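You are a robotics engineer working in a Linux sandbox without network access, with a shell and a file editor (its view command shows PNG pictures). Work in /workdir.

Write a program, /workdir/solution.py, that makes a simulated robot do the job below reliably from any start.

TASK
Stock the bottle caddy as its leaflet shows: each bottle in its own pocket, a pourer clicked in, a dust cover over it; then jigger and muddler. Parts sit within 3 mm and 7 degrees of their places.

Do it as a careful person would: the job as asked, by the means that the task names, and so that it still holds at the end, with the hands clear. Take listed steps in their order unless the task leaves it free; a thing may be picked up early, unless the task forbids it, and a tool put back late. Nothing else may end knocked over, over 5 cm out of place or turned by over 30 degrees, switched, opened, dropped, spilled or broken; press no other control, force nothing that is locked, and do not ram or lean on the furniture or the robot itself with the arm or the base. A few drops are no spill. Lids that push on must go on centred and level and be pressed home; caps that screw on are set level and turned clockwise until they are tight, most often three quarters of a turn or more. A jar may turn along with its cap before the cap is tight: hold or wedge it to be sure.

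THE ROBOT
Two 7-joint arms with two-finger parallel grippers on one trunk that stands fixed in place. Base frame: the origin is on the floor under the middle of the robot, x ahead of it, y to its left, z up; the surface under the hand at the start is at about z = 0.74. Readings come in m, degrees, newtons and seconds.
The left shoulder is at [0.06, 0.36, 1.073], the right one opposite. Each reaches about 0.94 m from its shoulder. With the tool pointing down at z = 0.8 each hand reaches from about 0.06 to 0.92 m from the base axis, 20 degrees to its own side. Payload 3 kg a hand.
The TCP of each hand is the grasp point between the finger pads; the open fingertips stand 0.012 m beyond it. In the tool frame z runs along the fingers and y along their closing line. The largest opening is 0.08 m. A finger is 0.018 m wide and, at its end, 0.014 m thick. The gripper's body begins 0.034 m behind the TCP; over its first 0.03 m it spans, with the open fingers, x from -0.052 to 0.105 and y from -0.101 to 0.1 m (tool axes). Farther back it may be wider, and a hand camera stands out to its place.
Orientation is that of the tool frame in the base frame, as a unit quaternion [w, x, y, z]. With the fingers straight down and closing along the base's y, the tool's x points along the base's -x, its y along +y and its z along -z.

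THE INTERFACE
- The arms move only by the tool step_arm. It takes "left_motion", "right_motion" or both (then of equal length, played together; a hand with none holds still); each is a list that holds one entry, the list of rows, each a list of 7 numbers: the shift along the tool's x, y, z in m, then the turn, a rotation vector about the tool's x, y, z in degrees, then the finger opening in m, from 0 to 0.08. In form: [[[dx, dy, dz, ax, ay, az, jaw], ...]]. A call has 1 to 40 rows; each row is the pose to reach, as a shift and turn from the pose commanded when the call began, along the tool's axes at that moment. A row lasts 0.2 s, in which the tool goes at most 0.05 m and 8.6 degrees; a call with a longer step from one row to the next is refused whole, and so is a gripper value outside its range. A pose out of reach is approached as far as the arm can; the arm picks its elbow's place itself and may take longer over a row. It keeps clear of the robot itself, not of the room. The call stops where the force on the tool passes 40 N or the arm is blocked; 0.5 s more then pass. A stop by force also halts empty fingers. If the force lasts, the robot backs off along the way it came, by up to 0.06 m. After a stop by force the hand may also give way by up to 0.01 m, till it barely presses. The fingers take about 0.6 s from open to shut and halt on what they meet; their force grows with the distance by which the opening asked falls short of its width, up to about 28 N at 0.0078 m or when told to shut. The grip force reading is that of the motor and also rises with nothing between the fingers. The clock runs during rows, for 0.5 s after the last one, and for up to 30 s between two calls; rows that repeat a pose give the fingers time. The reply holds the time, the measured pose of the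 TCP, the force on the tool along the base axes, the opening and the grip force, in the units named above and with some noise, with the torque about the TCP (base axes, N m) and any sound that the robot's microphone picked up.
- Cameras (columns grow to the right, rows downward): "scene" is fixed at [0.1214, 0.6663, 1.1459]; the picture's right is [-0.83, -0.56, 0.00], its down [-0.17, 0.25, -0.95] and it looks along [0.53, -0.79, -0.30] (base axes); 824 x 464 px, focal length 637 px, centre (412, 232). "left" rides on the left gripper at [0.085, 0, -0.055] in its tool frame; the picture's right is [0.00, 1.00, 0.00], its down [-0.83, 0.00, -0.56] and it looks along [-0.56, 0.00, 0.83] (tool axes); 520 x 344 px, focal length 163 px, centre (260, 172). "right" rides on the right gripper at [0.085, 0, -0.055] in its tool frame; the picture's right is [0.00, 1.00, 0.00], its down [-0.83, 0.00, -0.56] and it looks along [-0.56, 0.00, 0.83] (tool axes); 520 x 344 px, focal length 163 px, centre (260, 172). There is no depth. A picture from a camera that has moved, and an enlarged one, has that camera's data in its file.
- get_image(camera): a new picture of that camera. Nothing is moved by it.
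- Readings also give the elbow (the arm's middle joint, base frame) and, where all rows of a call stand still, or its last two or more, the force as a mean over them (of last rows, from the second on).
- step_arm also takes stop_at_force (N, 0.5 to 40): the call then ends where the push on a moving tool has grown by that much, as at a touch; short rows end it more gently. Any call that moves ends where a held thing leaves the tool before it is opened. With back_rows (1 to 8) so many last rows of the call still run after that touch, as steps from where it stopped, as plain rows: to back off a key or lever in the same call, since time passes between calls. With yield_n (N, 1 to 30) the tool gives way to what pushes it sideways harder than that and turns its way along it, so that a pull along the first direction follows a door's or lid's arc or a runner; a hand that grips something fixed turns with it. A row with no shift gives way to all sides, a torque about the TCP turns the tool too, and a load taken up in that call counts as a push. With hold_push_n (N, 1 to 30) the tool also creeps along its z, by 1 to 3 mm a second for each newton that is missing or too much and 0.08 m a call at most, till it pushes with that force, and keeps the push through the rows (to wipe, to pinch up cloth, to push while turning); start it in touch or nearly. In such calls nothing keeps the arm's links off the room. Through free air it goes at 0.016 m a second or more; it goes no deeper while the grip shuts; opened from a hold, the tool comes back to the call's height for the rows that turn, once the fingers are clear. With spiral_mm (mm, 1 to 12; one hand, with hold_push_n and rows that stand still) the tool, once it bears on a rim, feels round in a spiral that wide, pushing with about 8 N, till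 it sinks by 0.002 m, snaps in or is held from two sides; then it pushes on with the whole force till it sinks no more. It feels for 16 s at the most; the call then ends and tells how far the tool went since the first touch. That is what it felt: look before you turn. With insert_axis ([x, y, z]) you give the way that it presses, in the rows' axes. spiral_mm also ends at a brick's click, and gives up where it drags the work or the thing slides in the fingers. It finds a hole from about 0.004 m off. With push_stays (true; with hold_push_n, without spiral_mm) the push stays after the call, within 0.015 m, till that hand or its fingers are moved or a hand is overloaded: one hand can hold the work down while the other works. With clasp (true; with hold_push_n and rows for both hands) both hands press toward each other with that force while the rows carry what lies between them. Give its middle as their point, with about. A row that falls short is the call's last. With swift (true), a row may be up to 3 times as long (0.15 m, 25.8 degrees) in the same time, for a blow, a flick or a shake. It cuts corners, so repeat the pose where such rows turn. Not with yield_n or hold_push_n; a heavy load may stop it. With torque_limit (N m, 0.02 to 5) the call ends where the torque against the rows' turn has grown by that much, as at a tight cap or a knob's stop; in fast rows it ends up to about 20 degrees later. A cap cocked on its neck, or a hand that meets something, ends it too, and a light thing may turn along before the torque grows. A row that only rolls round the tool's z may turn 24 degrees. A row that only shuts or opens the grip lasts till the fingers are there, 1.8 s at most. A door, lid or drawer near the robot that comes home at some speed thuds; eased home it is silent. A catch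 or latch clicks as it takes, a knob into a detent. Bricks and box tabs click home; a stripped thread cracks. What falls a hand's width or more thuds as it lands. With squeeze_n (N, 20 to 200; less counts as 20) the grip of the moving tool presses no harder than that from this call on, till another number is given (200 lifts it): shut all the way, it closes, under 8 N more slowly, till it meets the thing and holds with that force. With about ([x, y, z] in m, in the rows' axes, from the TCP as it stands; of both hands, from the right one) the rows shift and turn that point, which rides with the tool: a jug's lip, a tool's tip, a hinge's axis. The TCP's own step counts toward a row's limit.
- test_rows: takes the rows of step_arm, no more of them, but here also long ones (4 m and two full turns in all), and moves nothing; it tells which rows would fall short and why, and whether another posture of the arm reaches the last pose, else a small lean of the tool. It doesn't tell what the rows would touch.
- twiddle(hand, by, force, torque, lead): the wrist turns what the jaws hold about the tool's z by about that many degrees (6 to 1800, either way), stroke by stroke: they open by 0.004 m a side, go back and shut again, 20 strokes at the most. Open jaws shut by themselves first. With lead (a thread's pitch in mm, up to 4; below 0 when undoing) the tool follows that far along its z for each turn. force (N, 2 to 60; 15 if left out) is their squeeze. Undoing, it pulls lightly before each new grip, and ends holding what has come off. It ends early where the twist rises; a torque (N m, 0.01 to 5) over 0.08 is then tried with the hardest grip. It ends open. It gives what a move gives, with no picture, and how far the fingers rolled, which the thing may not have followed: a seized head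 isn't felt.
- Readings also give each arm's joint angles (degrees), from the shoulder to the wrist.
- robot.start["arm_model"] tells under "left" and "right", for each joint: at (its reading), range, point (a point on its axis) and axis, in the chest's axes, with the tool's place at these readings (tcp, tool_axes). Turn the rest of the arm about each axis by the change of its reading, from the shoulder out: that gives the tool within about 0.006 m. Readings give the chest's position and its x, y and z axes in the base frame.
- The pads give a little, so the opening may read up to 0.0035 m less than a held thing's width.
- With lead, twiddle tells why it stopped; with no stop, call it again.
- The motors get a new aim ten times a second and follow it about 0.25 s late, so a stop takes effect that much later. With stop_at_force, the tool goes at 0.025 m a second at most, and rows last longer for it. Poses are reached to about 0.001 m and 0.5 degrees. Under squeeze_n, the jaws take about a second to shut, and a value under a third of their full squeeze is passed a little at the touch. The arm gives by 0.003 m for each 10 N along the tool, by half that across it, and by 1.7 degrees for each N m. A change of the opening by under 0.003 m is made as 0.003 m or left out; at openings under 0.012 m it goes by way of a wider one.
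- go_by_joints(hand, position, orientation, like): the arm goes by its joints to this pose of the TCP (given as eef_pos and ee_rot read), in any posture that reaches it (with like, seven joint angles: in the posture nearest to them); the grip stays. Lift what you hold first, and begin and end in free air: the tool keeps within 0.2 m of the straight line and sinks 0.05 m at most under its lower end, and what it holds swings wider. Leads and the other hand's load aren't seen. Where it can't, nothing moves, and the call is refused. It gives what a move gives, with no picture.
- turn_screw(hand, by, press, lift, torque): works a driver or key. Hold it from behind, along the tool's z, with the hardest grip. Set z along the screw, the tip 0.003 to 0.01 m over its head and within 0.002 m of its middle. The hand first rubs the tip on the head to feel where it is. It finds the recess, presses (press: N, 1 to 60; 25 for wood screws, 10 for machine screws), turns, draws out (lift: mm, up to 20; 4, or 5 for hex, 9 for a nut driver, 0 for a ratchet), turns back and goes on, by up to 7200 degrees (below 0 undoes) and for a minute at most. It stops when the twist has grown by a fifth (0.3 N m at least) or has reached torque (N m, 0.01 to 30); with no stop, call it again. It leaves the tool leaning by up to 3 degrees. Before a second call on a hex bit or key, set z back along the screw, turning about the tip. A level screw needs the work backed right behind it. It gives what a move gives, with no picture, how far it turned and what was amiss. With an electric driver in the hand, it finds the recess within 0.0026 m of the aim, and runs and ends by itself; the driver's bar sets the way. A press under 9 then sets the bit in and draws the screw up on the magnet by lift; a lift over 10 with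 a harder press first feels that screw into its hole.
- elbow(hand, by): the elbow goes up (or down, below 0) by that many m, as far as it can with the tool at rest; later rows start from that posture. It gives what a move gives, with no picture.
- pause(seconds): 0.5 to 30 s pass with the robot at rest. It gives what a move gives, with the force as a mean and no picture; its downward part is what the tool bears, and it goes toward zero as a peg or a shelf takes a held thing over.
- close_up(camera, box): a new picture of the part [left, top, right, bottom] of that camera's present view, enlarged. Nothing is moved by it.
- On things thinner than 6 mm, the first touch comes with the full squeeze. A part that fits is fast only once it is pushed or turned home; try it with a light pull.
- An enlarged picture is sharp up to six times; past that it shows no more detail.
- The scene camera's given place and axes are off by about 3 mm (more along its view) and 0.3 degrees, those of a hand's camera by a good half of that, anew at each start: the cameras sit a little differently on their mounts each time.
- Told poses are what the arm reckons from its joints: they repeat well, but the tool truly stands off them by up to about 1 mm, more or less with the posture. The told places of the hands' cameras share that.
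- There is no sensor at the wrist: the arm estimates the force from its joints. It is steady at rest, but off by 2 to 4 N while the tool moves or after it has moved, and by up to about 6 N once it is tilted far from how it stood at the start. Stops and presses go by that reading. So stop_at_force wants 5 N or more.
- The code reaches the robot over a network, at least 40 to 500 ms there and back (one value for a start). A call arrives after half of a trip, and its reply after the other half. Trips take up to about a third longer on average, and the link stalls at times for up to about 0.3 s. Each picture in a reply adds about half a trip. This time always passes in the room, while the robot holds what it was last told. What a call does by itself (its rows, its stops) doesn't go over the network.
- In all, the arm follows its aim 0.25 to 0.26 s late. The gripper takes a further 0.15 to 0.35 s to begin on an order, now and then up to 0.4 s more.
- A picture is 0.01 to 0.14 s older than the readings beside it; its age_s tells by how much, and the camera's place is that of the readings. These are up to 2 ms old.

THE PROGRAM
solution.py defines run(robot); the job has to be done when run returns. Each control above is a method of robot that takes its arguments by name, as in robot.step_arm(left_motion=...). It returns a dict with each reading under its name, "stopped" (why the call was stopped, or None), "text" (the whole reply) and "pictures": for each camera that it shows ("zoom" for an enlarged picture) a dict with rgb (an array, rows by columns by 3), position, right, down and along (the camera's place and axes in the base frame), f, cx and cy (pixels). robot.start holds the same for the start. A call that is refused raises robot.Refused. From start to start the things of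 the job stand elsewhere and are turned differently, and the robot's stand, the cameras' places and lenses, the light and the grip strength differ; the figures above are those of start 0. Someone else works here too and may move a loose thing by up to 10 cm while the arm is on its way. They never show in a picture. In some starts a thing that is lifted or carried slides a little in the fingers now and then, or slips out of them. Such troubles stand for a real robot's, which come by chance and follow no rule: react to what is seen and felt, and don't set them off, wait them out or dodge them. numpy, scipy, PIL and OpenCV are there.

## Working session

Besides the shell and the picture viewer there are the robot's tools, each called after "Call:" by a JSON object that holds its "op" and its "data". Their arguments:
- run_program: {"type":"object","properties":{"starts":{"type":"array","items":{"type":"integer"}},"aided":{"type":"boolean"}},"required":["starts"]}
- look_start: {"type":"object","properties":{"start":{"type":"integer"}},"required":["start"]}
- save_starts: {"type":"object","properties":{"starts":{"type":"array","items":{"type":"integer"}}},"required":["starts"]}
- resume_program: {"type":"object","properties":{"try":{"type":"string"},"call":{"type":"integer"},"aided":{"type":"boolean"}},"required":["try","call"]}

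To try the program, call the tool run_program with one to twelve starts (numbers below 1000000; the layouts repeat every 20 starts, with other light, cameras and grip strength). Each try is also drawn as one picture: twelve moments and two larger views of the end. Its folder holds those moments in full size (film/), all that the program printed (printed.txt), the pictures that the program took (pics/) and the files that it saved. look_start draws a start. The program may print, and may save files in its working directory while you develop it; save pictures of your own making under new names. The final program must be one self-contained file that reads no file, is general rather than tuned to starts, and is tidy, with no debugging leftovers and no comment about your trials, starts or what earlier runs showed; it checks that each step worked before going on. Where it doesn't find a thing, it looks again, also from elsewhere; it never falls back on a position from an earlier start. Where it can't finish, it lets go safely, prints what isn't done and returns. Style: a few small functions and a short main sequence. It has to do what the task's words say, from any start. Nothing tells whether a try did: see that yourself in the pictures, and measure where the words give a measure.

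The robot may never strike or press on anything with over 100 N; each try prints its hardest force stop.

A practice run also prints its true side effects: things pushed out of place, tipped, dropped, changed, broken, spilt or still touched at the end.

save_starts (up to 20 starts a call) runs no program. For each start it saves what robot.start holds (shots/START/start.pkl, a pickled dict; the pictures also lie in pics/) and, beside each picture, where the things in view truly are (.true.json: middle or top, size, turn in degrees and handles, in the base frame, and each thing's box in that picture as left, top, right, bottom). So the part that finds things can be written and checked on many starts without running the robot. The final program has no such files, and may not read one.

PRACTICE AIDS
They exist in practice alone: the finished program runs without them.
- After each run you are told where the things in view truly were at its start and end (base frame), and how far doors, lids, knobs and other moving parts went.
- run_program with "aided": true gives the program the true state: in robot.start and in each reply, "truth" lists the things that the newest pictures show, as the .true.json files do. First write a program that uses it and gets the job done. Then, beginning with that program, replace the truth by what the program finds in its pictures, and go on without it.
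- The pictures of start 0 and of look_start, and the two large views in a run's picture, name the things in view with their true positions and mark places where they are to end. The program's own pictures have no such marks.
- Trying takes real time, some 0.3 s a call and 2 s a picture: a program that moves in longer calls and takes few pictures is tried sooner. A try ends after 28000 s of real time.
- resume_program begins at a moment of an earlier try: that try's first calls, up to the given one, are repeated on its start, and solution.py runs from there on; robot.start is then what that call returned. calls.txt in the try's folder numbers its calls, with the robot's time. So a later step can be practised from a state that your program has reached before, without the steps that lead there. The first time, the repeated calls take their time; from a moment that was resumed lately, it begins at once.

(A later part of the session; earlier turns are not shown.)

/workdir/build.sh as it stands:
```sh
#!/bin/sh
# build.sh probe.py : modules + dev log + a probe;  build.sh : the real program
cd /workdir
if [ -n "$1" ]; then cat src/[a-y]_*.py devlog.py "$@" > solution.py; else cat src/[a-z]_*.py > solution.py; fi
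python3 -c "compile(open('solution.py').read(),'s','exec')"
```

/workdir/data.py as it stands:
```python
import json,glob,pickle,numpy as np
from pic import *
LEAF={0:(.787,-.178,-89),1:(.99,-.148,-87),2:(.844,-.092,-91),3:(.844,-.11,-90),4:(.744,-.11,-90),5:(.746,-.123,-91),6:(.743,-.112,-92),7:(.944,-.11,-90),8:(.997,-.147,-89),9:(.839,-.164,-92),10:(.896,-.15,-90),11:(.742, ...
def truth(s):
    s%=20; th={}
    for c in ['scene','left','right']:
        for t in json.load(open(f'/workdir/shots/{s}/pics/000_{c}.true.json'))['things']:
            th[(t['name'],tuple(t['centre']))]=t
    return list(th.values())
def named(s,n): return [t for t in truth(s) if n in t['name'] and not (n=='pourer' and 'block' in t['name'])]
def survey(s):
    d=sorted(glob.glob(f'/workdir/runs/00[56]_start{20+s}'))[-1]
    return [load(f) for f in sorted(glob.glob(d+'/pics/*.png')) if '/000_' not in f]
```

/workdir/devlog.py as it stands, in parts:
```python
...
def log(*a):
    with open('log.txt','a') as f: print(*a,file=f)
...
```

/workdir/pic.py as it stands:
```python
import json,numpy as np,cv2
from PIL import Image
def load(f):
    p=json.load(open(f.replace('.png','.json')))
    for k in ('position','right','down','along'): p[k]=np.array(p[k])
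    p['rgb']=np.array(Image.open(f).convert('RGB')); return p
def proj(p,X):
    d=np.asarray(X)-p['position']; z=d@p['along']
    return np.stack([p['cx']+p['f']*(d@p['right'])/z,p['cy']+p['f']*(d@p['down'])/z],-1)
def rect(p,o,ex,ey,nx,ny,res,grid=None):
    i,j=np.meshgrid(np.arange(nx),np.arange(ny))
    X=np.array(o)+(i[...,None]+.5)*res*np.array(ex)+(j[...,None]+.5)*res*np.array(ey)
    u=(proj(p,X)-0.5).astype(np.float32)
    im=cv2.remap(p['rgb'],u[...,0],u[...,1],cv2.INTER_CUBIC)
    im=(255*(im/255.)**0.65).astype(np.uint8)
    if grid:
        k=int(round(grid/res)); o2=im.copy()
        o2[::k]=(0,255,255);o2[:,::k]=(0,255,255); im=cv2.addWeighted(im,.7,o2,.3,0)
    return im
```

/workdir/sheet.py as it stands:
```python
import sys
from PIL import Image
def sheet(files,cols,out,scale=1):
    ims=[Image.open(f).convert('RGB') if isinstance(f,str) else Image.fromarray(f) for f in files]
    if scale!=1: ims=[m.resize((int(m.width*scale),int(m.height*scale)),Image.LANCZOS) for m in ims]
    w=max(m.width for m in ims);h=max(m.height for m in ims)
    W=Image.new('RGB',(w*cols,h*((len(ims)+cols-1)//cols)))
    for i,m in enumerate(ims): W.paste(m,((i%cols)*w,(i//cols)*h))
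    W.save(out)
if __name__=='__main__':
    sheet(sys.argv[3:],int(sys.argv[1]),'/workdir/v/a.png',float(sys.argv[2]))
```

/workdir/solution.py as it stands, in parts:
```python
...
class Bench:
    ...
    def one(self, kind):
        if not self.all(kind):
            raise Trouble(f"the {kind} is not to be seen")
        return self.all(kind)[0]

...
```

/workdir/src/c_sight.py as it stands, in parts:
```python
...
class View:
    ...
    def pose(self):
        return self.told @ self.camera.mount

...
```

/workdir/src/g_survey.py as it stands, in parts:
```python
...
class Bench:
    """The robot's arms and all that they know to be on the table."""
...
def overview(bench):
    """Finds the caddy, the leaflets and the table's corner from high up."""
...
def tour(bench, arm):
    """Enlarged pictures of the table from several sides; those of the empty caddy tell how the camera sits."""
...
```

```bash
cd /workdir && cat src/h_plan.py; cat t12.py t13.py devlog.py
```

```text
# ---------------------------------------------------------------- choosing an arm and a grip

SPINS = turn(Z, np.arange(0, 360, 15))


class Grip:
    """Ways to hold a thing at one place: tool poses in its frame for several tilts from its axis (mm, degrees)."""

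    def __init__(self, height, width, tilts, cost=0, play=14, lift=0, side=0, skew=0):
        tilts = np.unique([*tilts, *np.negative(tilts)])
        self.width, self.jaw, self.costs = width / 1000, (width + play) / 1000, cost + abs(tilts) / 40
        places = np.outer(np.sign(tilts), (lift, 0, 0)) + (0, side, height)
        self.poses = shift(places / 1000) @ turn(X, skew) @ turn(Y, tilts) @ DOWN


UPRIGHT, LEVEL = (0, 15, 30, 45), (60, 75, 90)
GRIPS = {
    **dict.fromkeys(BOTTLES, [Grip(143, 25, UPRIGHT, play=22), Grip(85, 48, LEVEL[1:], 3)]),
    "cover": [Grip(45, 32, UPRIGHT + LEVEL), Grip(45, 32, UPRIGHT + LEVEL, 1, play=8)],
    "jigger": [Grip(68, 42, UPRIGHT[:3]), Grip(30, 24, LEVEL, 3, play=26, lift=4)],
    "muddler": [Grip(122, 22, UPRIGHT), Grip(75, 18, LEVEL, 3, lift=4)],
    "pourer": [Grip(28, 25, (45, 60, 75), lift=4), Grip(28, 25, (45, 60, 75), 1, play=7, lift=4)],
}
SHIFTING_GRIPS = [  # these serve only to move a pourer to a better place
    Grip(28, 25, (90, 105, 120), play=10, lift=4), Grip(12, 17, (60, 75, 90, 105, 120), 1, play=10, lift=4),
    Grip(48, 7.5, (75, 90, 105, 120), 1, play=16, lift=5),
    *[Grip(16, 37, (60, 75, 90, 105, 120), 2, play=10, lift=4, side=5.5 * sign, skew=62 * sign) for sign in (-1, 1)],
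]


DETOUR = 6  # the cost of handling a thing once more


class Plan:
    """One arm takes a thing with a grasp and brings it to a goal, once the blockers are out of the way."""

    def __init__(self, cost, arm, thing, goal, grip, grasp, joints, blockers):
        self.cost, self.arm, self.thing, self.goal = cost, arm, thing, goal
        self.grip, self.grasp, self.joints, self.blockers = grip, grasp, joints, blockers


def cheapest(plans):
    return min(filter(None, plans), key=lambda way: way.cost, default=None)


def best_spins(arm, space, frame, grasps, jaw, hurdles=()):
    """For each grasp of a thing at a pose the best turn about its axis: cost, grasp, joint angles, hurdles met."""
    turned = (SPINS @ grasps[:, None]).reshape(-1, 4, 4)
    costs, joints = rate(arm, space, frame @ turned, jaw)
    usable, met = np.isfinite(costs), np.zeros((len(turned), len(hurdles)), bool)
    points = np.concatenate([apply(frame @ turned[usable], hand(jaw)), arm.links(joints[usable])], 1)
    for k, hurdle in enumerate(hurdles):
        close = hurdle.intrusions(points)
        met[usable, k] = close[:, 1] > 0
        costs[usable] += np.where(close[:, 1], DETOUR, np.minimum(crowding(close), DETOUR / 2))
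    best = costs.reshape(len(grasps), -1).argmin(1) + len(SPINS) * np.arange(len(grasps))
    return costs[best], turned[best], joints[best], met[best]


def plan(bench, thing, goal, grips, pose=None):
    """The best way to take a thing (from another pose, if one is given) and bring it to a goal, if there is one."""
    pose, plans = thing.pose if pose is None else pose, []
    near = [other for other in bench.loose() if other is not thing and length(other.pose[:3, 3] - pose[:3, 3]) < 0.25]
    hurdles = [Space(other.solids()) for other in near]
    for arm in bench.arms:
        before, after = bench.space(arm, thing, *near), bench.space(arm, thing)
        for grip in grips:
            costs, grasps, joints, met = best_spins(arm, before, pose, grip.poses, grip.jaw, hurdles)
            usable = np.isfinite(costs)
            if usable.any():
                costs[usable] += best_spins(arm, after, goal, grasps[usable], grip.jaw)[0]
            costs += grip.costs + bench.doubts(pose @ grasps)
            plans += [Plan(costs[k], arm, thing, goal, grip, grasps[k], joints[k], list(itertools.compress(near, met[k])))
                      for k in np.flatnonzero(np.isfinite(costs))]
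    return cheapest(plans)


def free_places(bench, thing):
    """Bare places on the table, the roomiest first, away from the pourers that are still to be taken."""
    caddy, (front, right) = bench.one("caddy").pose[:3, 3], bench.one("table").pose[:2, 3]
    places = grid(np.arange(front + 0.06, caddy[0] + 0.05, 0.02), np.arange(right + 0.12, caddy[1] + 0.3, 0.02)).reshape(-1, 3)
    space, others = bench.space(None, thing), [other for other in bench.loose() if other.kind == "pourer" and other is not thing]
    room = cv2.distanceTransform(np.uint8(space.levels[..., 0] <= TABLE), cv2.DIST_L2, 5)[tuple(space.cells(places).T[::-1])] * space.CELL
    value = np.minimum(room, 0.12) - 0.03 * length(places - thing.pose[:3, 3])
    for other in others:
        value -= np.maximum(0, 0.16 - length(places - other.pose[:3, 3]))
    value[(room < 0.045) | (length(places - thing.pose[:3, 3]) < 0.05)] = -np.inf
    while np.isfinite(value.max()):
        best = places[np.argmax(value)]
        yield best
        value[length(places - best) < 0.07] = -np.inf


def detour(bench, thing, goal):
    """A way to put a thing down elsewhere, so that it can go on to the goal from there (None: just out of the way)."""
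    grips = GRIPS[thing.kind]
    attitudes = lying(thing.kind, 45) if thing.kind == "pourer" else np.eye(4)[None]
    for place in itertools.islice(free_places(bench, thing), 6):
        stops = [(0, stop) for stop in shift(place) @ attitudes]
        if goal is not None:
            onward = [(plan(bench, thing, goal, grips[:1], stop), stop) for _, stop in stops]
            stops = sorted([(way.cost, stop) for way, stop in onward if way and not way.blockers], key=lambda pair: pair[0])
        for cost, stop in stops[:3]:
            way = plan(bench, thing, stop, grips + SHIFTING_GRIPS * (thing.kind == "pourer"))
            if way:
                way.cost += cost + DETOUR / 2
                return way


def next_move(bench, things, goal, depth=3):
    """What to do first so that one of these things gets to the goal (None: just out of the way)."""
    way = None if goal is None else cheapest(plan(bench, thing, goal, GRIPS[thing.kind]) for thing in things)
    if way is None or way.blockers:
        way = cheapest([way, *(detour(bench, thing, goal) for thing in things)])
    if way is None or way.blockers and not depth:
        raise Lost(f"no way to take the {things[0].kind}")
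    return next_move(bench, way.blockers, None, depth - 1) if way.blockers else way

exec(open('dev.py').read())
def desc(p):
    T=p.thing.pose@p.grasp
    return '%s%.1f/%d'%(p.arm.side[0].upper(),p.cost,angle(T[:3,2],-Z))
def load_bench(s):
    b=Bench(FakeRobot(s)); b.things=[Thing(k,P) for k,P in pickle.load(open(f'v/things{s}.pkl','rb'))]
    b.arms[0].set_berth(max(b.wall+.17,-.5)); return b
def sim(b,kind,goal):
    out=''
    for _ in range(8):
        try: w=next_move(b,[t for t in b.loose() if t.kind==kind],goal)
        except Trouble as e: return out+' FAIL(%s)'%e,[t for t in b.loose() if t.kind==kind][0]
        w.thing.pose=w.goal
        if w.goal is goal: w.thing.stocked=True; return out+' '+desc2(w),w.thing
        out+=' (%s w%d>%.2f,%.2f)'%(w.thing.kind[:3],w.grip.width*1000,*w.goal[:2,3])
    return out+' LOOP',[t for t in b.loose() if t.kind==kind][0]
desc2=lambda w:'%s%.0f'%(w.arm.side[0].upper(),w.cost)
if __name__=='__main__':
  for s in eval(sys.argv[1]):
    b=load_bench(s); C=b.one('caddy').pose; line=f'{s}:'; t0=time.time()
    seat=lambda k: C@shift(np.divide(SEATS[k],1000))
    for k in BOTTLES: line+=sim(b,k,seat(k))[0]
    line+=' |P'
    for k in BOTTLES:
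        o,t=sim(b,'pourer',seat(k)@shift(0,0,.149)); line+=o
        b.things.remove(t); b.things.append(Thing('spout',seat(k)@shift(0,0,.138)@turn(Z,-90)))
    line+=' |C'
    for k in BOTTLES: line+=sim(b,'cover',seat(k)@shift(0,0,.16))[0]
    line+=' |'
    for k in ('jigger','muddler'): line+=sim(b,k,seat(k))[0]
    print(line,'%.0fs'%(time.time()-t0),flush=True)
import sys; __name__='x'
exec(open('t12.py').read())
def why(arm,space,poses,jaw):
    out=''
    cl=hand(jaw); fing=np.arange(len(cl))>=len(PALM)
    pts=apply(poses,cl); H=space.heights(pts)[...,0]; bad=H>pts[...,2]
    low,ok=arm.solve(poses); high,ok2=arm.solve(shift(.15*Z)@poses,low); lk=space.intrusions(arm.links(low))
    for c,h,a,b_,l,q in zip(bad,H,ok,ok2,lk,low):
        lim=[str(j+1) for j in range(7) if q[j]<=arm.low[j]+.01 or q[j]>=arm.high[j]-.01]
        out+=('W' if h[c].max()>1.5 else 'T' if h[c].max()<.7401 else 'P' if c[~fing].any() else 'F') if c.any() else (lim[-1] if lim else 'x') if not a else 'r' if not b_ else 'l' if l[0] else '.'
    return out
if len(sys.argv)>1:
 for s in eval(sys.argv[1]):
    b=load_bench(s); C=b.one('caddy').pose; print(s,C[:2,3],b.wall)
    seat=lambda k: C@shift(np.divide(SEATS[k],1000))
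    for k in BOTTLES: b.one(k).pose=seat(k)
    for t in b.all('pourer'):
      print('  ',apply(t.pose,[(0,0,.027)])[0].round(3),'%4d'%round(np.degrees(np.arctan2(t.pose[1,2],t.pose[0,2]))),end=' ')
      for arm in b.arms[:1]:
        sp=b.space(arm,t)
        for g in GRIPS['pourer']+SHIFTING_GRIPS:
          n=len(g.poses)//2
          print(why(arm,sp,np.array([t.pose@SPINS[0 if i<n else 12]@G for i,G in enumerate(g.poses)]),g.jaw),end=' ')
      print()
np.set_printoptions(precision=4,suppress=True,linewidth=200)
def log(*a):
    with open('log.txt','a') as f: print(*a,file=f)
def extra(r): return [l for l in r['text'].split('\n') if not l.startswith(('left_','right_','chest','clock')) and 'joints allow' not in l]
def perr(A,B): return '%.1fmm %.2fdeg'%(1000*length(A[:3,3]-B[:3,3]),np.degrees(Rotation.from_matrix(A[:3,:3].T@B[:3,:3]).magnitude()))
import pickle,time
SHOTS=[]; TAG=['']
_look=Arm.look
def _logged_look(self,*a,**k):
    v=_look(self,*a,**k)
    ok,png=cv2.imencode('.png',v.rgb)
    with open('views.pkl','ab') as f: pickle.dump(dict(side=self.side,tag=TAG[0],eef=self.pose,told=v.told,f=v.f,centre=v.centre,png=png,width=self.width,mount=self.camera.mount,clock=self.reply['clock']),f)
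    return v
Arm.look=_logged_look
```

```bash
cd /workdir && cat dev.py; cat t10.py; cat probe.py; ls runs | tail -20; ls v | head -50
```

```text
import glob,sys,time
for f in sorted(glob.glob('/workdir/src/[a-y]_*.py')): exec(compile(open(f).read(),f,'exec'))
from data import truth,named,survey,LEAF
from pic import load
from sheet import sheet
np.set_printoptions(precision=4,suppress=True,linewidth=200)
def overlay(view,items,scale=1,crop=None,gamma=.7):
    im=(255*(view.rgb/255.)**gamma).astype(np.uint8)
    im=cv2.resize(im,None,fx=scale,fy=scale,interpolation=cv2.INTER_CUBIC)
    allp=[]
    for shape,pose in items:
        _,px,n,w=[a[0] for a in view.outline(shape,pose[None])]
        for p,nn,ww in zip(px,n,w):
            if ww>0:
                t=nn[::-1]*(1,-1)*min(ww*.2,2)
                a,b=((p-t)*scale-.5)*16,((p+t)*scale-.5)*16
                cv2.line(im,tuple(a.astype(int)),tuple(b.astype(int)),(0,255,0),1,cv2.LINE_AA,4); allp.append(p*scale)
    if crop:
        if not allp: return np.zeros((crop,crop,3),np.uint8)
        allp=np.array(allp); c=(allp.min(0)+allp.max(0))/2
        im=cv2.getRectSubPix(im,(crop,crop),tuple(map(float,c)))
    return im
KIND={'white rum bottle':'rum','cacao liqueur bottle':'cacao','banana liqueur bottle':'banana','blue curacao bottle':'curacao','dust cover':'cover','brass jigger':'jigger','beech muddler':'muddler','bottle caddy':'caddy','pourer drying block':'block','pourer':'pourer','caddy leaflet':'leaflet'}
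def true_things(s):
    out=[]
    for t in truth(s):
        k=KIND.get(t['name'])
        if not k: continue
        c=np.array(t['centre'])
        if k in('caddy','block'): P=shift(c[0],c[1],TABLE)@turn(Z,t['yaw']+90)
        elif k=='pourer' or k=='leaflet': P=shift(c)
        else: P=shift(c[0],c[1],TABLE+(.01 if k=='muddler' else 0))
        out.append((k,P))
    return out
def views_of(s):
    cams={'L':Camera(),'R':Camera()}
    return [View(p,cams[h]) for p,h in zip(survey(s),'LRRRLLR')]
import pickle
def load_views(d,cams=None,own=False):
    cams=cams or {'left':Camera(),'right':Camera()}; out=[]
    with open(d+'/views.pkl','rb') as f:
        while True:
            try: r=pickle.load(f)
            except EOFError: break
            T=r['told'].copy(); T[:3,3]=apply(r['eef'],[(.085,0,-.055)])[0]
            cam=cams[r['side']]
            if own: cam=Camera(); cam.mount=r['mount']; cam.grey=r.get('grey')
            v=View(dict(rgb=cv2.imdecode(r['png'],1),f=r['f'],cx=r['centre'][0],cy=r['centre'][1],right=T[:3,0],down=T[:3,1],along=T[:3,2],position=T[:3,3]),cam)
            v.r=r; v.tag=r['tag']; v.side=r['side']; out.append(v)
    return out
def lying_at(x,y,z,yaw): return shift(x,y,z)@turn(Z,yaw)@turn(Y,90)
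class FakeRobot:
    def __init__(self,s): self.start=pickle.load(open(f'/workdir/shots/{s%20}/start.pkl','rb'))
def load_run(d):
    s=int(d.split('start')[-1]); b=Bench(FakeRobot(s))
    th,mounts=pickle.load(open(d+'/bench.pkl','rb'))
    b.things=[Thing(k,P) for k,P in th]
    V=[]
    with open(d+'/views.pkl','rb') as f:
        while True:
            try: r=pickle.load(f)
            except EOFError: break
            V.append(mkview(r,{a.side:a.camera for a in b.arms}[r['side']]))
    for a in b.arms: a.camera.mount=mounts[a.side]
    return s,b,V
def mkview(r,cam=None):
    T=r['told']
    if cam is None: cam=Camera(); cam.mount=r['mount']
    v=View(dict(rgb=cv2.imdecode(r['png'],1),f=r['f'],cx=r['centre'][0],cy=r['centre'][1],right=T[:3,0],down=T[:3,1],along=T[:3,2],position=T[:3,3]),cam)
    v.r=r; v.tag=r['tag']; v.side=r['side']; return v
def records(d):
    out=[]
    with open(d+'/views.pkl','rb') as f:
        while True:
            try: out.append(pickle.load(f))
            except EOFError: return out
exec(open('dev.py').read())
def note(k,r): print(k[:3],*[float(v) for v,_ in r],end=' ')
for d in sys.argv[1:]:
    s,b,V=load_run(d); T=true_things(s); t0=time.time()
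    V=[v for v in V if v.tag=='tour']; print(s,end=' ')
    take_stock(b,V)
    for k,n in STOCK.items():
        tr=[P for kk,P in T if kk==k]
        e=[min(length((apply(t.pose,[(0,0,.037*(k=='pourer'))])[0]-Q[:3,3])) for Q in tr)*1000 for t in b.all(k)]
        if len(e)<n or max(e)>4: print('!!',k,np.round(e).astype(int),end='')
    print(' %.0fs'%(time.time()-t0),flush=True)
    pickle.dump([(t.kind,t.pose) for t in b.things],open(f'v/things{s%20}.pkl','wb'))
def run(robot):
    bench=Bench(robot)
    t0=time.time()
    TAG[0]='over'; overview(bench)
    log([(t.kind,t.pose[:2,3].round(3).tolist()) for t in bench.things],time.time()-t0)
    park(bench,bench.arms[1])
    for arm in bench.arms:
        TAG[0]='tour'; V=tour(bench,arm,True)
        log(arm.side,len(V),bench.one('caddy').pose[:2,3],arm.camera.mount[:3,3]*1000,arm.reply['clock'],time.time()-t0)
    pickle.dump(([(t.kind,t.pose) for t in bench.things],{a.side:a.camera.mount for a in bench.arms}),open('bench.pkl','wb'))
008_start0
009_start10
010_start10
011_start40
011_start43
011_start45
012_start42
012_start50
013_start61
013_start74
014_start60
014_start62
014_start63
014_start64
014_start65
014_start66
014_start67
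014_start68
014_start69
014_start74
a.png
b.png
c.png
things0.pkl
things1.pkl
things2.pkl
things3.pkl
things4.pkl
things5.pkl
things6.pkl
things7.pkl
things8.pkl
things9.pkl
```

View /workdir/start0/pics/000_scene.png

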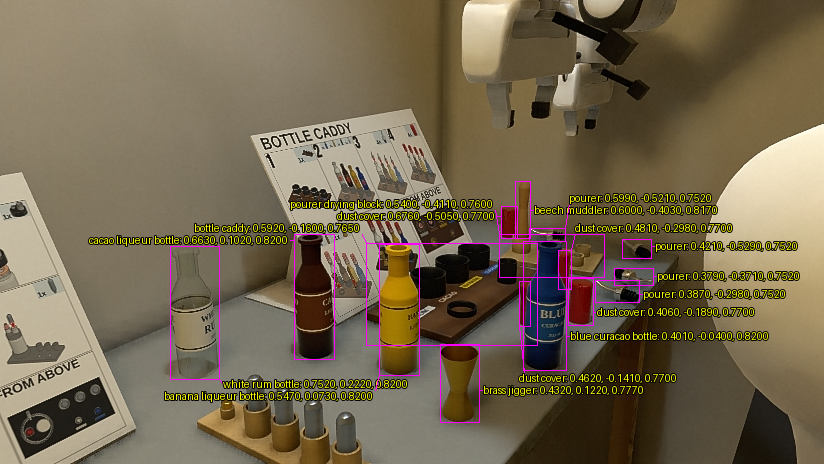

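```bash
cd /workdir && cat > probe.py <<'EOF'
def note(*a): log(*a)
def run(robot):
    bench=Bench(robot)
    t0=time.time()
    TAG[0]='over'; overview(bench)
    log([(t.kind,t.pose[:2,3].round(3).tolist()) for t in bench.things],time.time()-t0)
    for arm in bench.arms:
        TAG[0]='tour'; V=tour(bench,arm)
        log(arm.side,len(V),bench.one('caddy').pose[:2,3],arm.camera.mount[:3,3]*1000,arm.reply['clock'],time.time()-t0)
    pickle.dump(([(t.kind,t.pose) for t in bench.things],{a.side:a.camera.mount for a in bench.arms}),open('bench.pkl','wb'))
EOF
./build.sh probe.py
```

```text
(no output)
```

Call:
{"op": "run_program", "data": {"starts": [70,71,72,73,74,75,76,77,78,79]}}

```text
start 70: the program ran to its end; ended at 84 s after 71 calls; force stops 0; side effects: none; picture: runs/015_start70/film.png
truly, at the start (base frame, m): bottle caddy middle [0.692, -0.16, 0.765], turned -90.0 degrees; white rum bottle middle [0.567, 0.042, 0.82], turned 46.0 degrees; dust cover middle [0.479, -0.283, 0.77], turned 92.0 degrees; cacao liqueur bottle middle [0.71, 0.053, 0.82], turned 70.0 degrees; dust cover middle [0.529, -0.459, 0.77], turned 116.0 degrees; banana liqueur bottle middle [0.566, -0.187, 0.82], turned -20.0 degrees; dust cover middle [0.539, -0.089, 0.77], turned 72.0 degrees; blue curacao bottle middle [0.695, 0.168, 0.82], turned 77.0 degrees; dust cover middle [0.652, -0.53, 0.77], turned 151.0 degrees; brass jigger middle [0.572, 0.13, 0.777], turned -68.0 degrees; beech muddler middle [0.744, -0.408, 0.817], turned -78.0 degrees; pourer middle [0.473, -0.523, 0.752], turned 94.0 degrees; pourer middle [0.541, -0.35, 0.752], turned -58.0 degrees; pourer middle [0.738, -0.498, 0.752], turned 143.0 degrees; pourer middle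 [0.58, -0.277, 0.752], turned 1.0 degrees; cream charger middle [0.56, 0.28, 0.782], turned -90.0 degrees
truly, at the end (base frame, m): bottle caddy middle [0.692, -0.16, 0.765], turned -90.0 degrees; white rum bottle middle [0.567, 0.042, 0.82], turned 46.0 degrees; dust cover middle [0.479, -0.283, 0.77], turned 92.0 degrees; cacao liqueur bottle middle [0.71, 0.053, 0.82], turned 70.0 degrees; dust cover middle [0.529, -0.459, 0.77], turned 116.0 degrees; banana liqueur bottle middle [0.566, -0.187, 0.82], turned -20.0 degrees; dust cover middle [0.539, -0.089, 0.77], turned 72.0 degrees; blue curacao bottle middle [0.695, 0.168, 0.82], turned 77.0 degrees; dust cover middle [0.652, -0.53, 0.77], turned 151.0 degrees; brass jigger middle [0.572, 0.13, 0.777], turned -68.0 degrees; beech muddler middle [0.744, -0.408, 0.817], turned -78.0 degrees; pourer middle [0.473, -0.523, 0.752], turned 94.0 degrees; pourer middle [0.541, -0.35, 0.752], turned -58.0 degrees; pourer middle [0.738, -0.498, 0.752], turned 143.0 degrees; pourer middle [0.58, -0.277, 0.752], turned 1.0 degrees; cream charger middle [0.56, 0.28, 0.782], turned -90.0 degrees

start 71: the program ran to its end; ended at 79 s after 70 calls; force stops 0; side effects: none; picture: runs/015_start71/film.png
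truly, at the start (base frame, m): bottle caddy middle [0.527, -0.103, 0.765], turned -85.0 degrees; white rum bottle middle [0.404, 0.217, 0.82], turned -67.0 degrees; dust cover middle [0.412, 0.132, 0.77], turned 172.0 degrees; cacao liqueur bottle middle [0.496, 0.182, 0.82], turned -63.0 degrees; dust cover middle [0.645, -0.368, 0.77], turned 38.0 degrees; banana liqueur bottle middle [0.587, 0.136, 0.82], turned -179.0 degrees; dust cover middle [0.352, -0.134, 0.77], turned 37.0 degrees; blue curacao bottle middle [0.495, 0.104, 0.82], turned -74.0 degrees; dust cover middle [0.528, -0.465, 0.77], turned 53.0 degrees; brass jigger middle [0.388, 0.024, 0.777], turned 147.0 degrees; beech muddler middle [0.578, -0.361, 0.817], turned -86.0 degrees; pourer middle [0.323, -0.037, 0.752], turned 121.0 degrees; pourer middle [0.326, -0.313, 0.752], turned 77.0 degrees; pourer middle [0.396, -0.397, 0.752], turned 31.0 degrees; pourer middle [0.343, -0.438, 0.752], turned 101.0 degrees; pourer drying block middle [0.518, -0.365, 0.76], turned -86.0 degrees
truly, at the end (base frame, m): bottle caddy middle [0.527, -0.103, 0.765], turned -85.0 degrees; white rum bottle middle [0.404, 0.217, 0.82], turned -67.0 degrees; dust cover middle [0.412, 0.132, 0.77], turned 172.0 degrees; cacao liqueur bottle middle [0.496, 0.182, 0.82], turned -63.0 degrees; dust cover middle [0.645, -0.368, 0.77], turned 38.0 degrees; banana liqueur bottle middle [0.587, 0.136, 0.82], turned -179.0 degrees; dust cover middle [0.352, -0.134, 0.77], turned 37.0 degrees; blue curacao bottle middle [0.495, 0.104, 0.82], turned -74.0 degrees; dust cover middle [0.528, -0.465, 0.77], turned 53.0 degrees; brass jigger middle [0.388, 0.024, 0.777], turned 147.0 degrees; beech muddler middle [0.578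, -0.361, 0.817], turned -86.0 degrees; pourer middle [0.323, -0.037, 0.752], turned 121.0 degrees; pourer middle [0.326, -0.313, 0.752], turned 77.0 degrees; pourer middle [0.396, -0.397, 0.752], turned 31.0 degrees; pourer middle [0.343, -0.438, 0.752], turned 101.0 degrees; cream charger middle [0.41, 0.33, 0.782], turned -90.0 degrees

start 72: the program ran to its end; ended at 80 s after 70 calls; force stops 0; side effects: none; picture: runs/015_start72/film.png
truly, at the start (base frame, m): bottle caddy middle [0.599, -0.074, 0.765], turned -91.0 degrees; white rum bottle middle [0.701, 0.237, 0.82], turned 82.0 degrees; dust cover middle [0.439, -0.374, 0.77], turned 72.0 degrees; cacao liqueur bottle middle [0.482, 0.115, 0.82], turned 180.0 degrees; dust cover middle [0.716, -0.146, 0.77], turned 88.0 degrees; banana liqueur bottle middle [0.535, 0.241, 0.82], turned -32.0 degrees; dust cover middle [0.526, -0.462, 0.77], turned -102.0 degrees; blue curacao bottle middle [0.669, 0.149, 0.82], turned -163.0 degrees; dust cover middle [0.461, -0.153, 0.77], turned -133.0 degrees; brass jigger middle [0.456, 0.019, 0.777], turned 63.0 degrees; beech muddler middle [0.688, -0.348, 0.817], turned -86.0 degrees; pourer middle [0.674, -0.469, 0.752], turned -75.0 degrees; pourer middle [0.657, -0.266, 0.75], turned 138.0 degrees; pourer middle [0.592, -0.448, 0.752], turned 92.0 degrees; pourer middle [0.521, -0.31, 0.752], turned 66.0 degrees; pourer drying block middle [0.628, -0.352, 0.76], turned -86.0 degrees
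truly, at the end (base frame, m): bottle caddy middle [0.599, -0.074, 0.765], turned -91.0 degrees; white rum bottle middle [0.701, 0.237, 0.82], turned 82.0 degrees; dust cover middle [0.439, -0.374, 0.77], turned 72.0 degrees; cacao liqueur bottle middle [0.482, 0.115, 0.82], turned 180.0 degrees; dust cover middle [0.716, -0.146, 0.77], turned 88.0 degrees; banana liqueur bottle middle [0.535, 0.241, 0.82], turned -32.0 degrees; dust cover middle [0.526, -0.462, 0.77], turned -102.0 degrees; blue curacao bottle middle [0.669, 0.149, 0.82], turned -163.0 degrees; dust cover middle [0.461, -0.153, 0.77], turned -133.0 degrees; brass jigger middle [0.456, 0.019, 0.777], turned 63.0 degrees; beech muddler middle [0.688, -0.348, 0.817], turned -86.0 degrees; pourer middle [0.674, -0.469, 0.752], turned -75.0 degrees; pourer middle [0.657, -0.266, 0.75], turned 138.0 degrees; pourer middle [0.592, -0.448, 0.752], turned 92.0 degrees; pourer middle [0.521, -0.31, 0.752], turned 66.0 degrees; cream charger middle [0.51, 0.33, 0.782], turned -90.0 degrees

start 73: the program ran to its end; ended at 60 s after 71 calls; force stops 0; side effects: none; picture: runs/015_start73/film.png
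truly, at the start (base frame, m): bottle caddy middle [0.683, -0.107, 0.765], turned -91.0 degrees; white rum bottle middle [0.617, 0.175, 0.82], turned 14.0 degrees; dust cover middle [0.563, -0.183, 0.77], turned 177.0 degrees; cacao liqueur bottle middle [0.53, 0.18, 0.82], turned -92.0 degrees; dust cover middle [0.542, -0.03, 0.77], turned -179.0 degrees; banana liqueur bottle middle [0.819, 0.202, 0.82], turned -37.0 degrees; dust cover middle [0.537, -0.424, 0.77], turned -144.0 degrees; blue curacao bottle middle [0.534, -0.108, 0.82], turned 22.0 degrees; dust cover middle [0.626, -0.483, 0.77], turned -54.0 degrees; brass jigger middle [0.538, 0.055, 0.777], turned -29.0 degrees; beech muddler middle [0.748, -0.346, 0.817], turned -90.0 degrees; pourer middle [0.462, -0.244, 0.752], turned -49.0 degrees; pourer middle [0.602, -0.294, 0.754], turned -135.0 degrees; pourer middle [0.782, -0.427, 0.75], turned -28.0 degrees; pourer middle [0.463, -0.411, 0.752], turned 88.0 degrees; pourer drying block middle [0.688, -0.346, 0.76], turned -90.0 degrees
truly, at the end (base frame, m): bottle caddy middle [0.683, -0.107, 0.765], turned -91.0 degrees; white rum bottle middle [0.617, 0.175, 0.82], turned 14.0 degrees; dust cover middle [0.563, -0.183, 0.77], turned 177.0 degrees; cacao liqueur bottle middle [0.53, 0.18, 0.82], turned -92.0 degrees; dust cover middle [0.542, -0.03, 0.77], turned -179.0 degrees; banana liqueur bottle middle [0.819, 0.202, 0.82], turned -37.0 degrees; dust cover middle [0.537, -0.424, 0.77], turned -144.0 degrees; blue curacao bottle middle [0.534, -0.108, 0.82], turned 22.0 degrees; dust cover middle [0.626, -0.483, 0.77], turned -54.0 degrees; brass jigger middle [0.538, 0.055, 0.777], turned -29.0 degrees; beech muddler middle [0.748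, -0.346, 0.817], turned -90.0 degrees; pourer middle [0.462, -0.244, 0.752], turned -49.0 degrees; pourer middle [0.602, -0.294, 0.754], turned -135.0 degrees; pourer middle [0.782, -0.427, 0.75], turned -28.0 degrees; pourer middle [0.463, -0.411, 0.752], turned 88.0 degrees; caddy leaflet middle [0.897, -0.073, 0.873], turned -90.0 degrees

start 74: the program ran to its end; ended at 59 s after 65 calls; force stops 0; side effects: none; picture: runs/015_start74/film.png
truly, at the start (base frame, m): bottle caddy middle [0.492, -0.26, 0.765], turned -90.0 degrees; white rum bottle middle [0.504, 0.056, 0.82], turned -60.0 degrees; dust cover middle [0.325, -0.209, 0.77], turned 120.0 degrees; cacao liqueur bottle middle [0.365, -0.052, 0.82], turned -16.0 degrees; dust cover middle [0.363, -0.144, 0.77], turned -22.0 degrees; banana liqueur bottle middle [0.67, 0.02, 0.82], turned 101.0 degrees; dust cover middle [0.36, -0.366, 0.77], turned -50.0 degrees; blue curacao bottle middle [0.342, 0.096, 0.82], turned -162.0 degrees; dust cover middle [0.37, -0.269, 0.77], turned -95.0 degrees; brass jigger middle [0.45, -0.034, 0.777], turned 146.0 degrees; beech muddler middle [0.597, -0.554, 0.817], turned -88.0 degrees; pourer middle [0.552, -0.449, 0.753], turned -102.0 degrees; pourer middle [0.394, -0.62, 0.752], turned -112.0 degrees; pourer middle [0.657, -0.581, 0.752], turned 124.0 degrees; pourer middle [0.571, -0.645, 0.752], turned 38.0 degrees; pourer drying block middle [0.537, -0.556, 0.76], turned -88.0 degrees
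truly, at the end (base frame, m): bottle caddy middle [0.492, -0.26, 0.765], turned -90.0 degrees; white rum bottle middle [0.504, 0.056, 0.82], turned -60.0 degrees; dust cover middle [0.325, -0.209, 0.77], turned 120.0 degrees; cacao liqueur bottle middle [0.365, -0.052, 0.82], turned -16.0 degrees; dust cover middle [0.363, -0.144, 0.77], turned -22.0 degrees; banana liqueur bottle middle [0.67, 0.02, 0.82], turned 101.0 degrees; dust cover middle [0.36, -0.366, 0.77], turned -50.0 degrees; blue curacao bottle middle [0.342, 0.096, 0.82], turned -162.0 degrees; dust cover middle [0.37, -0.269, 0.77], turned -95.0 degrees; brass jigger middle [0.45, -0.034, 0.777], turned 146.0 degrees; beech muddler middle [0.597, -0.554, 0.817], turned -88.0 degrees; pourer middle [0.552, -0.449, 0.753], turned -102.0 degrees; pourer middle [0.394, -0.62, 0.752], turned -112.0 degrees; pourer middle [0.657, -0.581, 0.752], turned 124.0 degrees; pourer middle [0.571, -0.645, 0.752], turned 38.0 degrees; caddy leaflet middle [0.7, -0.271, 0.873], turned -90.0 degrees

start 75: the program ran to its end; ended at 64 s after 70 calls; force stops 0; side effects: none; picture: runs/015_start75/film.png
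truly, at the start (base frame, m): bottle caddy middle [0.551, -0.127, 0.765], turned -89.0 degrees; white rum bottle middle [0.664, 0.238, 0.82], turned 108.0 degrees; dust cover middle [0.349, 0.013, 0.77], turned 176.0 degrees; cacao liqueur bottle middle [0.366, 0.196, 0.82], turned 84.0 degrees; dust cover middle [0.399, -0.166, 0.77], turned -9.0 degrees; banana liqueur bottle middle [0.52, 0.192, 0.82], turned 160.0 degrees; dust cover middle [0.355, -0.266, 0.77], turned -42.0 degrees; blue curacao bottle middle [0.418, 0.081, 0.82], turned -124.0 degrees; dust cover middle [0.38, -0.419, 0.77], turned -125.0 degrees; brass jigger middle [0.413, -0.08, 0.777], turned -19.0 degrees; beech muddler middle [0.604, -0.365, 0.817], turned -93.0 degrees; pourer middle [0.654, -0.349, 0.752], turned 0.0 degrees; pourer middle [0.526, -0.385, 0.762], turned -109.0 degrees; pourer middle [0.676, -0.395, 0.752], turned 139.0 degrees; pourer middle [0.431, -0.244, 0.752], turned 53.0 degrees; pourer drying block middle [0.544, -0.363, 0.76], turned -93.0 degrees
truly, at the end (base frame, m): bottle caddy middle [0.551, -0.127, 0.765], turned -89.0 degrees; white rum bottle middle [0.664, 0.238, 0.82], turned 108.0 degrees; dust cover middle [0.349, 0.013, 0.77], turned 176.0 degrees; cacao liqueur bottle middle [0.366, 0.196, 0.82], turned 84.0 degrees; dust cover middle [0.399, -0.166, 0.77], turned -9.0 degrees; banana liqueur bottle middle [0.52, 0.192, 0.82], turned 160.0 degrees; dust cover middle [0.355, -0.266, 0.77], turned -42.0 degrees; blue curacao bottle middle [0.418, 0.081, 0.82], turned -124.0 degrees; dust cover middle [0.38, -0.419, 0.77], turned -125.0 degrees; brass jigger middle [0.413, -0.08, 0.777], turned -19.0 degrees; beech muddler middle [0.604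, -0.365, 0.817], turned -93.0 degrees; pourer middle [0.654, -0.349, 0.752], turned 0.0 degrees; pourer middle [0.526, -0.385, 0.762], turned -109.0 degrees; pourer middle [0.676, -0.395, 0.752], turned 139.0 degrees; pourer middle [0.431, -0.244, 0.752], turned 53.0 degrees; cream charger middle [0.41, 0.33, 0.782], turned -90.0 degrees

start 76: the program ran to its end; ended at 67 s after 70 calls; force stops 0; side effects: none; picture: runs/015_start76/film.png
truly, at the start (base frame, m): bottle caddy middle [0.642, -0.11, 0.765], turned -90.0 degrees; white rum bottle middle [0.557, 0.26, 0.82], turned -177.0 degrees; dust cover middle [0.51, -0.261, 0.77], turned 175.0 degrees; cacao liqueur bottle middle [0.464, -0.062, 0.82], turned 96.0 degrees; dust cover middle [0.563, -0.446, 0.77], turned 167.0 degrees; banana liqueur bottle middle [0.694, 0.117, 0.82], turned -85.0 degrees; dust cover middle [0.44, -0.167, 0.77], turned 139.0 degrees; blue curacao bottle middle [0.842, 0.17, 0.82], turned 112.0 degrees; dust cover middle [0.446, -0.266, 0.77], turned -89.0 degrees; brass jigger middle [0.517, 0.185, 0.777], turned 29.0 degrees; beech muddler middle [0.694, -0.35, 0.817], turned -95.0 degrees; pourer middle [0.519, -0.143, 0.752], turned 163.0 degrees; pourer middle [0.747, -0.373, 0.752], turned -52.0 degrees; pourer middle [0.463, -0.451, 0.752], turned 89.0 degrees; pourer middle [0.503, -0.351, 0.753], turned 133.0 degrees; pourer drying block middle [0.634, -0.345, 0.76], turned -95.0 degrees
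truly, at the end (base frame, m): bottle caddy middle [0.642, -0.11, 0.765], turned -90.0 degrees; white rum bottle middle [0.557, 0.26, 0.82], turned -177.0 degrees; dust cover middle [0.51, -0.261, 0.77], turned 175.0 degrees; cacao liqueur bottle middle [0.464, -0.062, 0.82], turned 96.0 degrees; dust cover middle [0.563, -0.446, 0.77], turned 167.0 degrees; banana liqueur bottle middle [0.694, 0.117, 0.82], turned -85.0 degrees; dust cover middle [0.44, -0.167, 0.77], turned 139.0 degrees; blue curacao bottle middle [0.842, 0.17, 0.82], turned 112.0 degrees; dust cover middle [0.446, -0.266, 0.77], turned -89.0 degrees; brass jigger middle [0.517, 0.185, 0.777], turned 29.0 degrees; beech muddler middle [0.694, -0.35, 0.817], turned -95.0 degrees; pourer middle [0.519, -0.143, 0.752], turned 163.0 degrees; pourer middle [0.747, -0.373, 0.752], turned -52.0 degrees; pourer middle [0.463, -0.451, 0.752], turned 89.0 degrees; pourer middle [0.503, -0.351, 0.753], turned 133.0 degrees; cream charger middle [0.51, 0.33, 0.782], turned -90.0 degrees

start 77: the program ran to its end; ended at 86 s after 70 calls; force stops 0; side effects: none; picture: runs/015_start77/film.png
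truly, at the start (base frame, m): bottle caddy middle [0.642, -0.11, 0.765], turned -90.0 degrees; white rum bottle middle [0.586, 0.21, 0.82], turned -69.0 degrees; dust cover middle [0.482, -0.128, 0.77], turned -4.0 degrees; cacao liqueur bottle middle [0.49, 0.075, 0.82], turned 27.0 degrees; dust cover middle [0.474, -0.367, 0.77], turned 114.0 degrees; banana liqueur bottle middle [0.698, 0.108, 0.82], turned -152.0 degrees; dust cover middle [0.513, -0.483, 0.77], turned 80.0 degrees; blue curacao bottle middle [0.613, 0.089, 0.82], turned -8.0 degrees; dust cover middle [0.453, -0.481, 0.77], turned 97.0 degrees; brass jigger middle [0.474, -0.23, 0.777], turned 155.0 degrees; beech muddler middle [0.697, -0.36, 0.817], turned -93.0 degrees; pourer middle [0.428, -0.134, 0.752], turned -10.0 degrees; pourer middle [0.622, -0.465, 0.752], turned 44.0 degrees; pourer middle [0.412, -0.262, 0.752], turned -27.0 degrees; pourer middle [0.577, -0.346, 0.762], turned 163.0 degrees; pourer drying block middle [0.637, -0.357, 0.76], turned -93.0 degrees
truly, at the end (base frame, m): bottle caddy middle [0.642, -0.11, 0.765], turned -90.0 degrees; white rum bottle middle [0.586, 0.21, 0.82], turned -69.0 degrees; dust cover middle [0.482, -0.128, 0.77], turned -4.0 degrees; cacao liqueur bottle middle [0.49, 0.075, 0.82], turned 27.0 degrees; dust cover middle [0.474, -0.367, 0.77], turned 114.0 degrees; banana liqueur bottle middle [0.698, 0.108, 0.82], turned -152.0 degrees; dust cover middle [0.513, -0.483, 0.77], turned 80.0 degrees; blue curacao bottle middle [0.613, 0.089, 0.82], turned -8.0 degrees; dust cover middle [0.453, -0.481, 0.77], turned 97.0 degrees; brass jigger middle [0.474, -0.23, 0.777], turned 155.0 degrees; beech muddler middle [0.697, -0.36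, 0.817], turned -93.0 degrees; pourer middle [0.428, -0.134, 0.752], turned -10.0 degrees; pourer middle [0.622, -0.465, 0.752], turned 44.0 degrees; pourer middle [0.412, -0.262, 0.752], turned -27.0 degrees; pourer middle [0.577, -0.346, 0.762], turned 163.0 degrees; cream charger middle [0.51, 0.33, 0.782], turned -90.0 degrees

start 78: the program ran to its end; ended at 68 s after 71 calls; force stops 0; side effects: none; picture: runs/015_start78/film.png
truly, at the start (base frame, m): bottle caddy middle [0.745, -0.135, 0.765], turned -87.0 degrees; white rum bottle middle [0.733, 0.124, 0.82], turned -24.0 degrees; dust cover middle [0.532, -0.295, 0.77], turned 7.0 degrees; cacao liqueur bottle middle [0.575, 0.16, 0.82], turned 155.0 degrees; dust cover middle [0.696, -0.482, 0.77], turned -163.0 degrees; banana liqueur bottle middle [0.588, -0.023, 0.82], turned -78.0 degrees; dust cover middle [0.528, -0.145, 0.77], turned -128.0 degrees; blue curacao bottle middle [0.682, 0.257, 0.82], turned 83.0 degrees; dust cover middle [0.577, -0.427, 0.77], turned 38.0 degrees; brass jigger middle [0.653, 0.112, 0.777], turned -121.0 degrees; beech muddler middle [0.795, -0.365, 0.817], turned -90.0 degrees; pourer middle [0.633, -0.469, 0.752], turned 97.0 degrees; pourer middle [0.847, -0.369, 0.752], turned 36.0 degrees; pourer middle [0.787, -0.437, 0.752], turned -146.0 degrees; pourer middle [0.607, -0.141, 0.752], turned -145.0 degrees; cream charger middle [0.61, 0.33, 0.782], turned -90.0 degrees
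truly, at the end (base frame, m): bottle caddy middle [0.745, -0.135, 0.765], turned -87.0 degrees; white rum bottle middle [0.733, 0.124, 0.82], turned -24.0 degrees; dust cover middle [0.532, -0.295, 0.77], turned 7.0 degrees; cacao liqueur bottle middle [0.575, 0.16, 0.82], turned 155.0 degrees; dust cover middle [0.696, -0.482, 0.77], turned -163.0 degrees; banana liqueur bottle middle [0.588, -0.023, 0.82], turned -78.0 degrees; dust cover middle [0.528, -0.145, 0.77], turned -128.0 degrees; blue curacao bottle middle [0.682, 0.257, 0.82], turned 83.0 degrees; dust cover middle [0.577, -0.427, 0.77], turned 38.0 degrees; brass jigger middle [0.653, 0.112, 0.777], turned -121.0 degrees; beech muddler middle [0.795, -0.365, 0.817], turned -90.0 degrees; pourer middle [0.633, -0.469, 0.752], turned 97.0 degrees; pourer middle [0.847, -0.369, 0.752], turned 36.0 degrees; pourer middle [0.787, -0.437, 0.752], turned -146.0 degrees; pourer middle [0.607, -0.141, 0.752], turned -145.0 degrees; caddy leaflet middle [0.944, -0.11, 0.873], turned -90.0 degrees

start 79: the program ran to its end; ended at 93 s after 71 calls; force stops 0; side effects: none; picture: runs/015_start79/film.png
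truly, at the start (base frame, m): bottle caddy middle [0.539, -0.077, 0.765], turned -89.0 degrees; white rum bottle middle [0.563, 0.236, 0.82], turned 29.0 degrees; dust cover middle [0.396, -0.199, 0.77], turned 47.0 degrees; cacao liqueur bottle middle [0.379, 0.137, 0.82], turned -7.0 degrees; dust cover middle [0.446, 0.13, 0.77], turned 16.0 degrees; banana liqueur bottle middle [0.582, 0.15, 0.82], turned -1.0 degrees; dust cover middle [0.718, -0.396, 0.77], turned 58.0 degrees; blue curacao bottle middle [0.408, -0.031, 0.82], turned -156.0 degrees; dust cover middle [0.331, -0.198, 0.77], turned 132.0 degrees; brass jigger middle [0.371, -0.135, 0.777], turned 89.0 degrees; beech muddler middle [0.566, -0.337, 0.817], turned -102.0 degrees; pourer middle [0.32, -0.328, 0.752], turned -62.0 degrees; pourer middle [0.575, -0.254, 0.752], turned 78.0 degrees; pourer middle [0.528, -0.442, 0.753], turned 78.0 degrees; pourer middle [0.413, -0.495, 0.752], turned -107.0 degrees; cream charger middle [0.53, 0.33, 0.782], turned -90.0 degrees
truly, at the end (base frame, m): bottle caddy middle [0.539, -0.077, 0.765], turned -89.0 degrees; white rum bottle middle [0.563, 0.236, 0.82], turned 29.0 degrees; dust cover middle [0.396, -0.199, 0.77], turned 47.0 degrees; cacao liqueur bottle middle [0.379, 0.137, 0.82], turned -7.0 degrees; dust cover middle [0.446, 0.13, 0.77], turned 16.0 degrees; banana liqueur bottle middle [0.582, 0.15, 0.82], turned -1.0 degrees; dust cover middle [0.718, -0.396, 0.77], turned 58.0 degrees; blue curacao bottle middle [0.408, -0.031, 0.82], turned -156.0 degrees; dust cover middle [0.331, -0.198, 0.77], turned 132.0 degrees; brass jigger middle [0.371, -0.135, 0.777], turned 89.0 degrees; beech muddler middle [0.566, -0.337, 0.817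], turned -102.0 degrees; pourer middle [0.32, -0.328, 0.752], turned -62.0 degrees; pourer middle [0.575, -0.254, 0.752], turned 78.0 degrees; pourer middle [0.528, -0.442, 0.753], turned 78.0 degrees; pourer middle [0.413, -0.495, 0.752], turned -107.0 degrees; cream charger middle [0.41, 0.33, 0.782], turned -90.0 degrees
```

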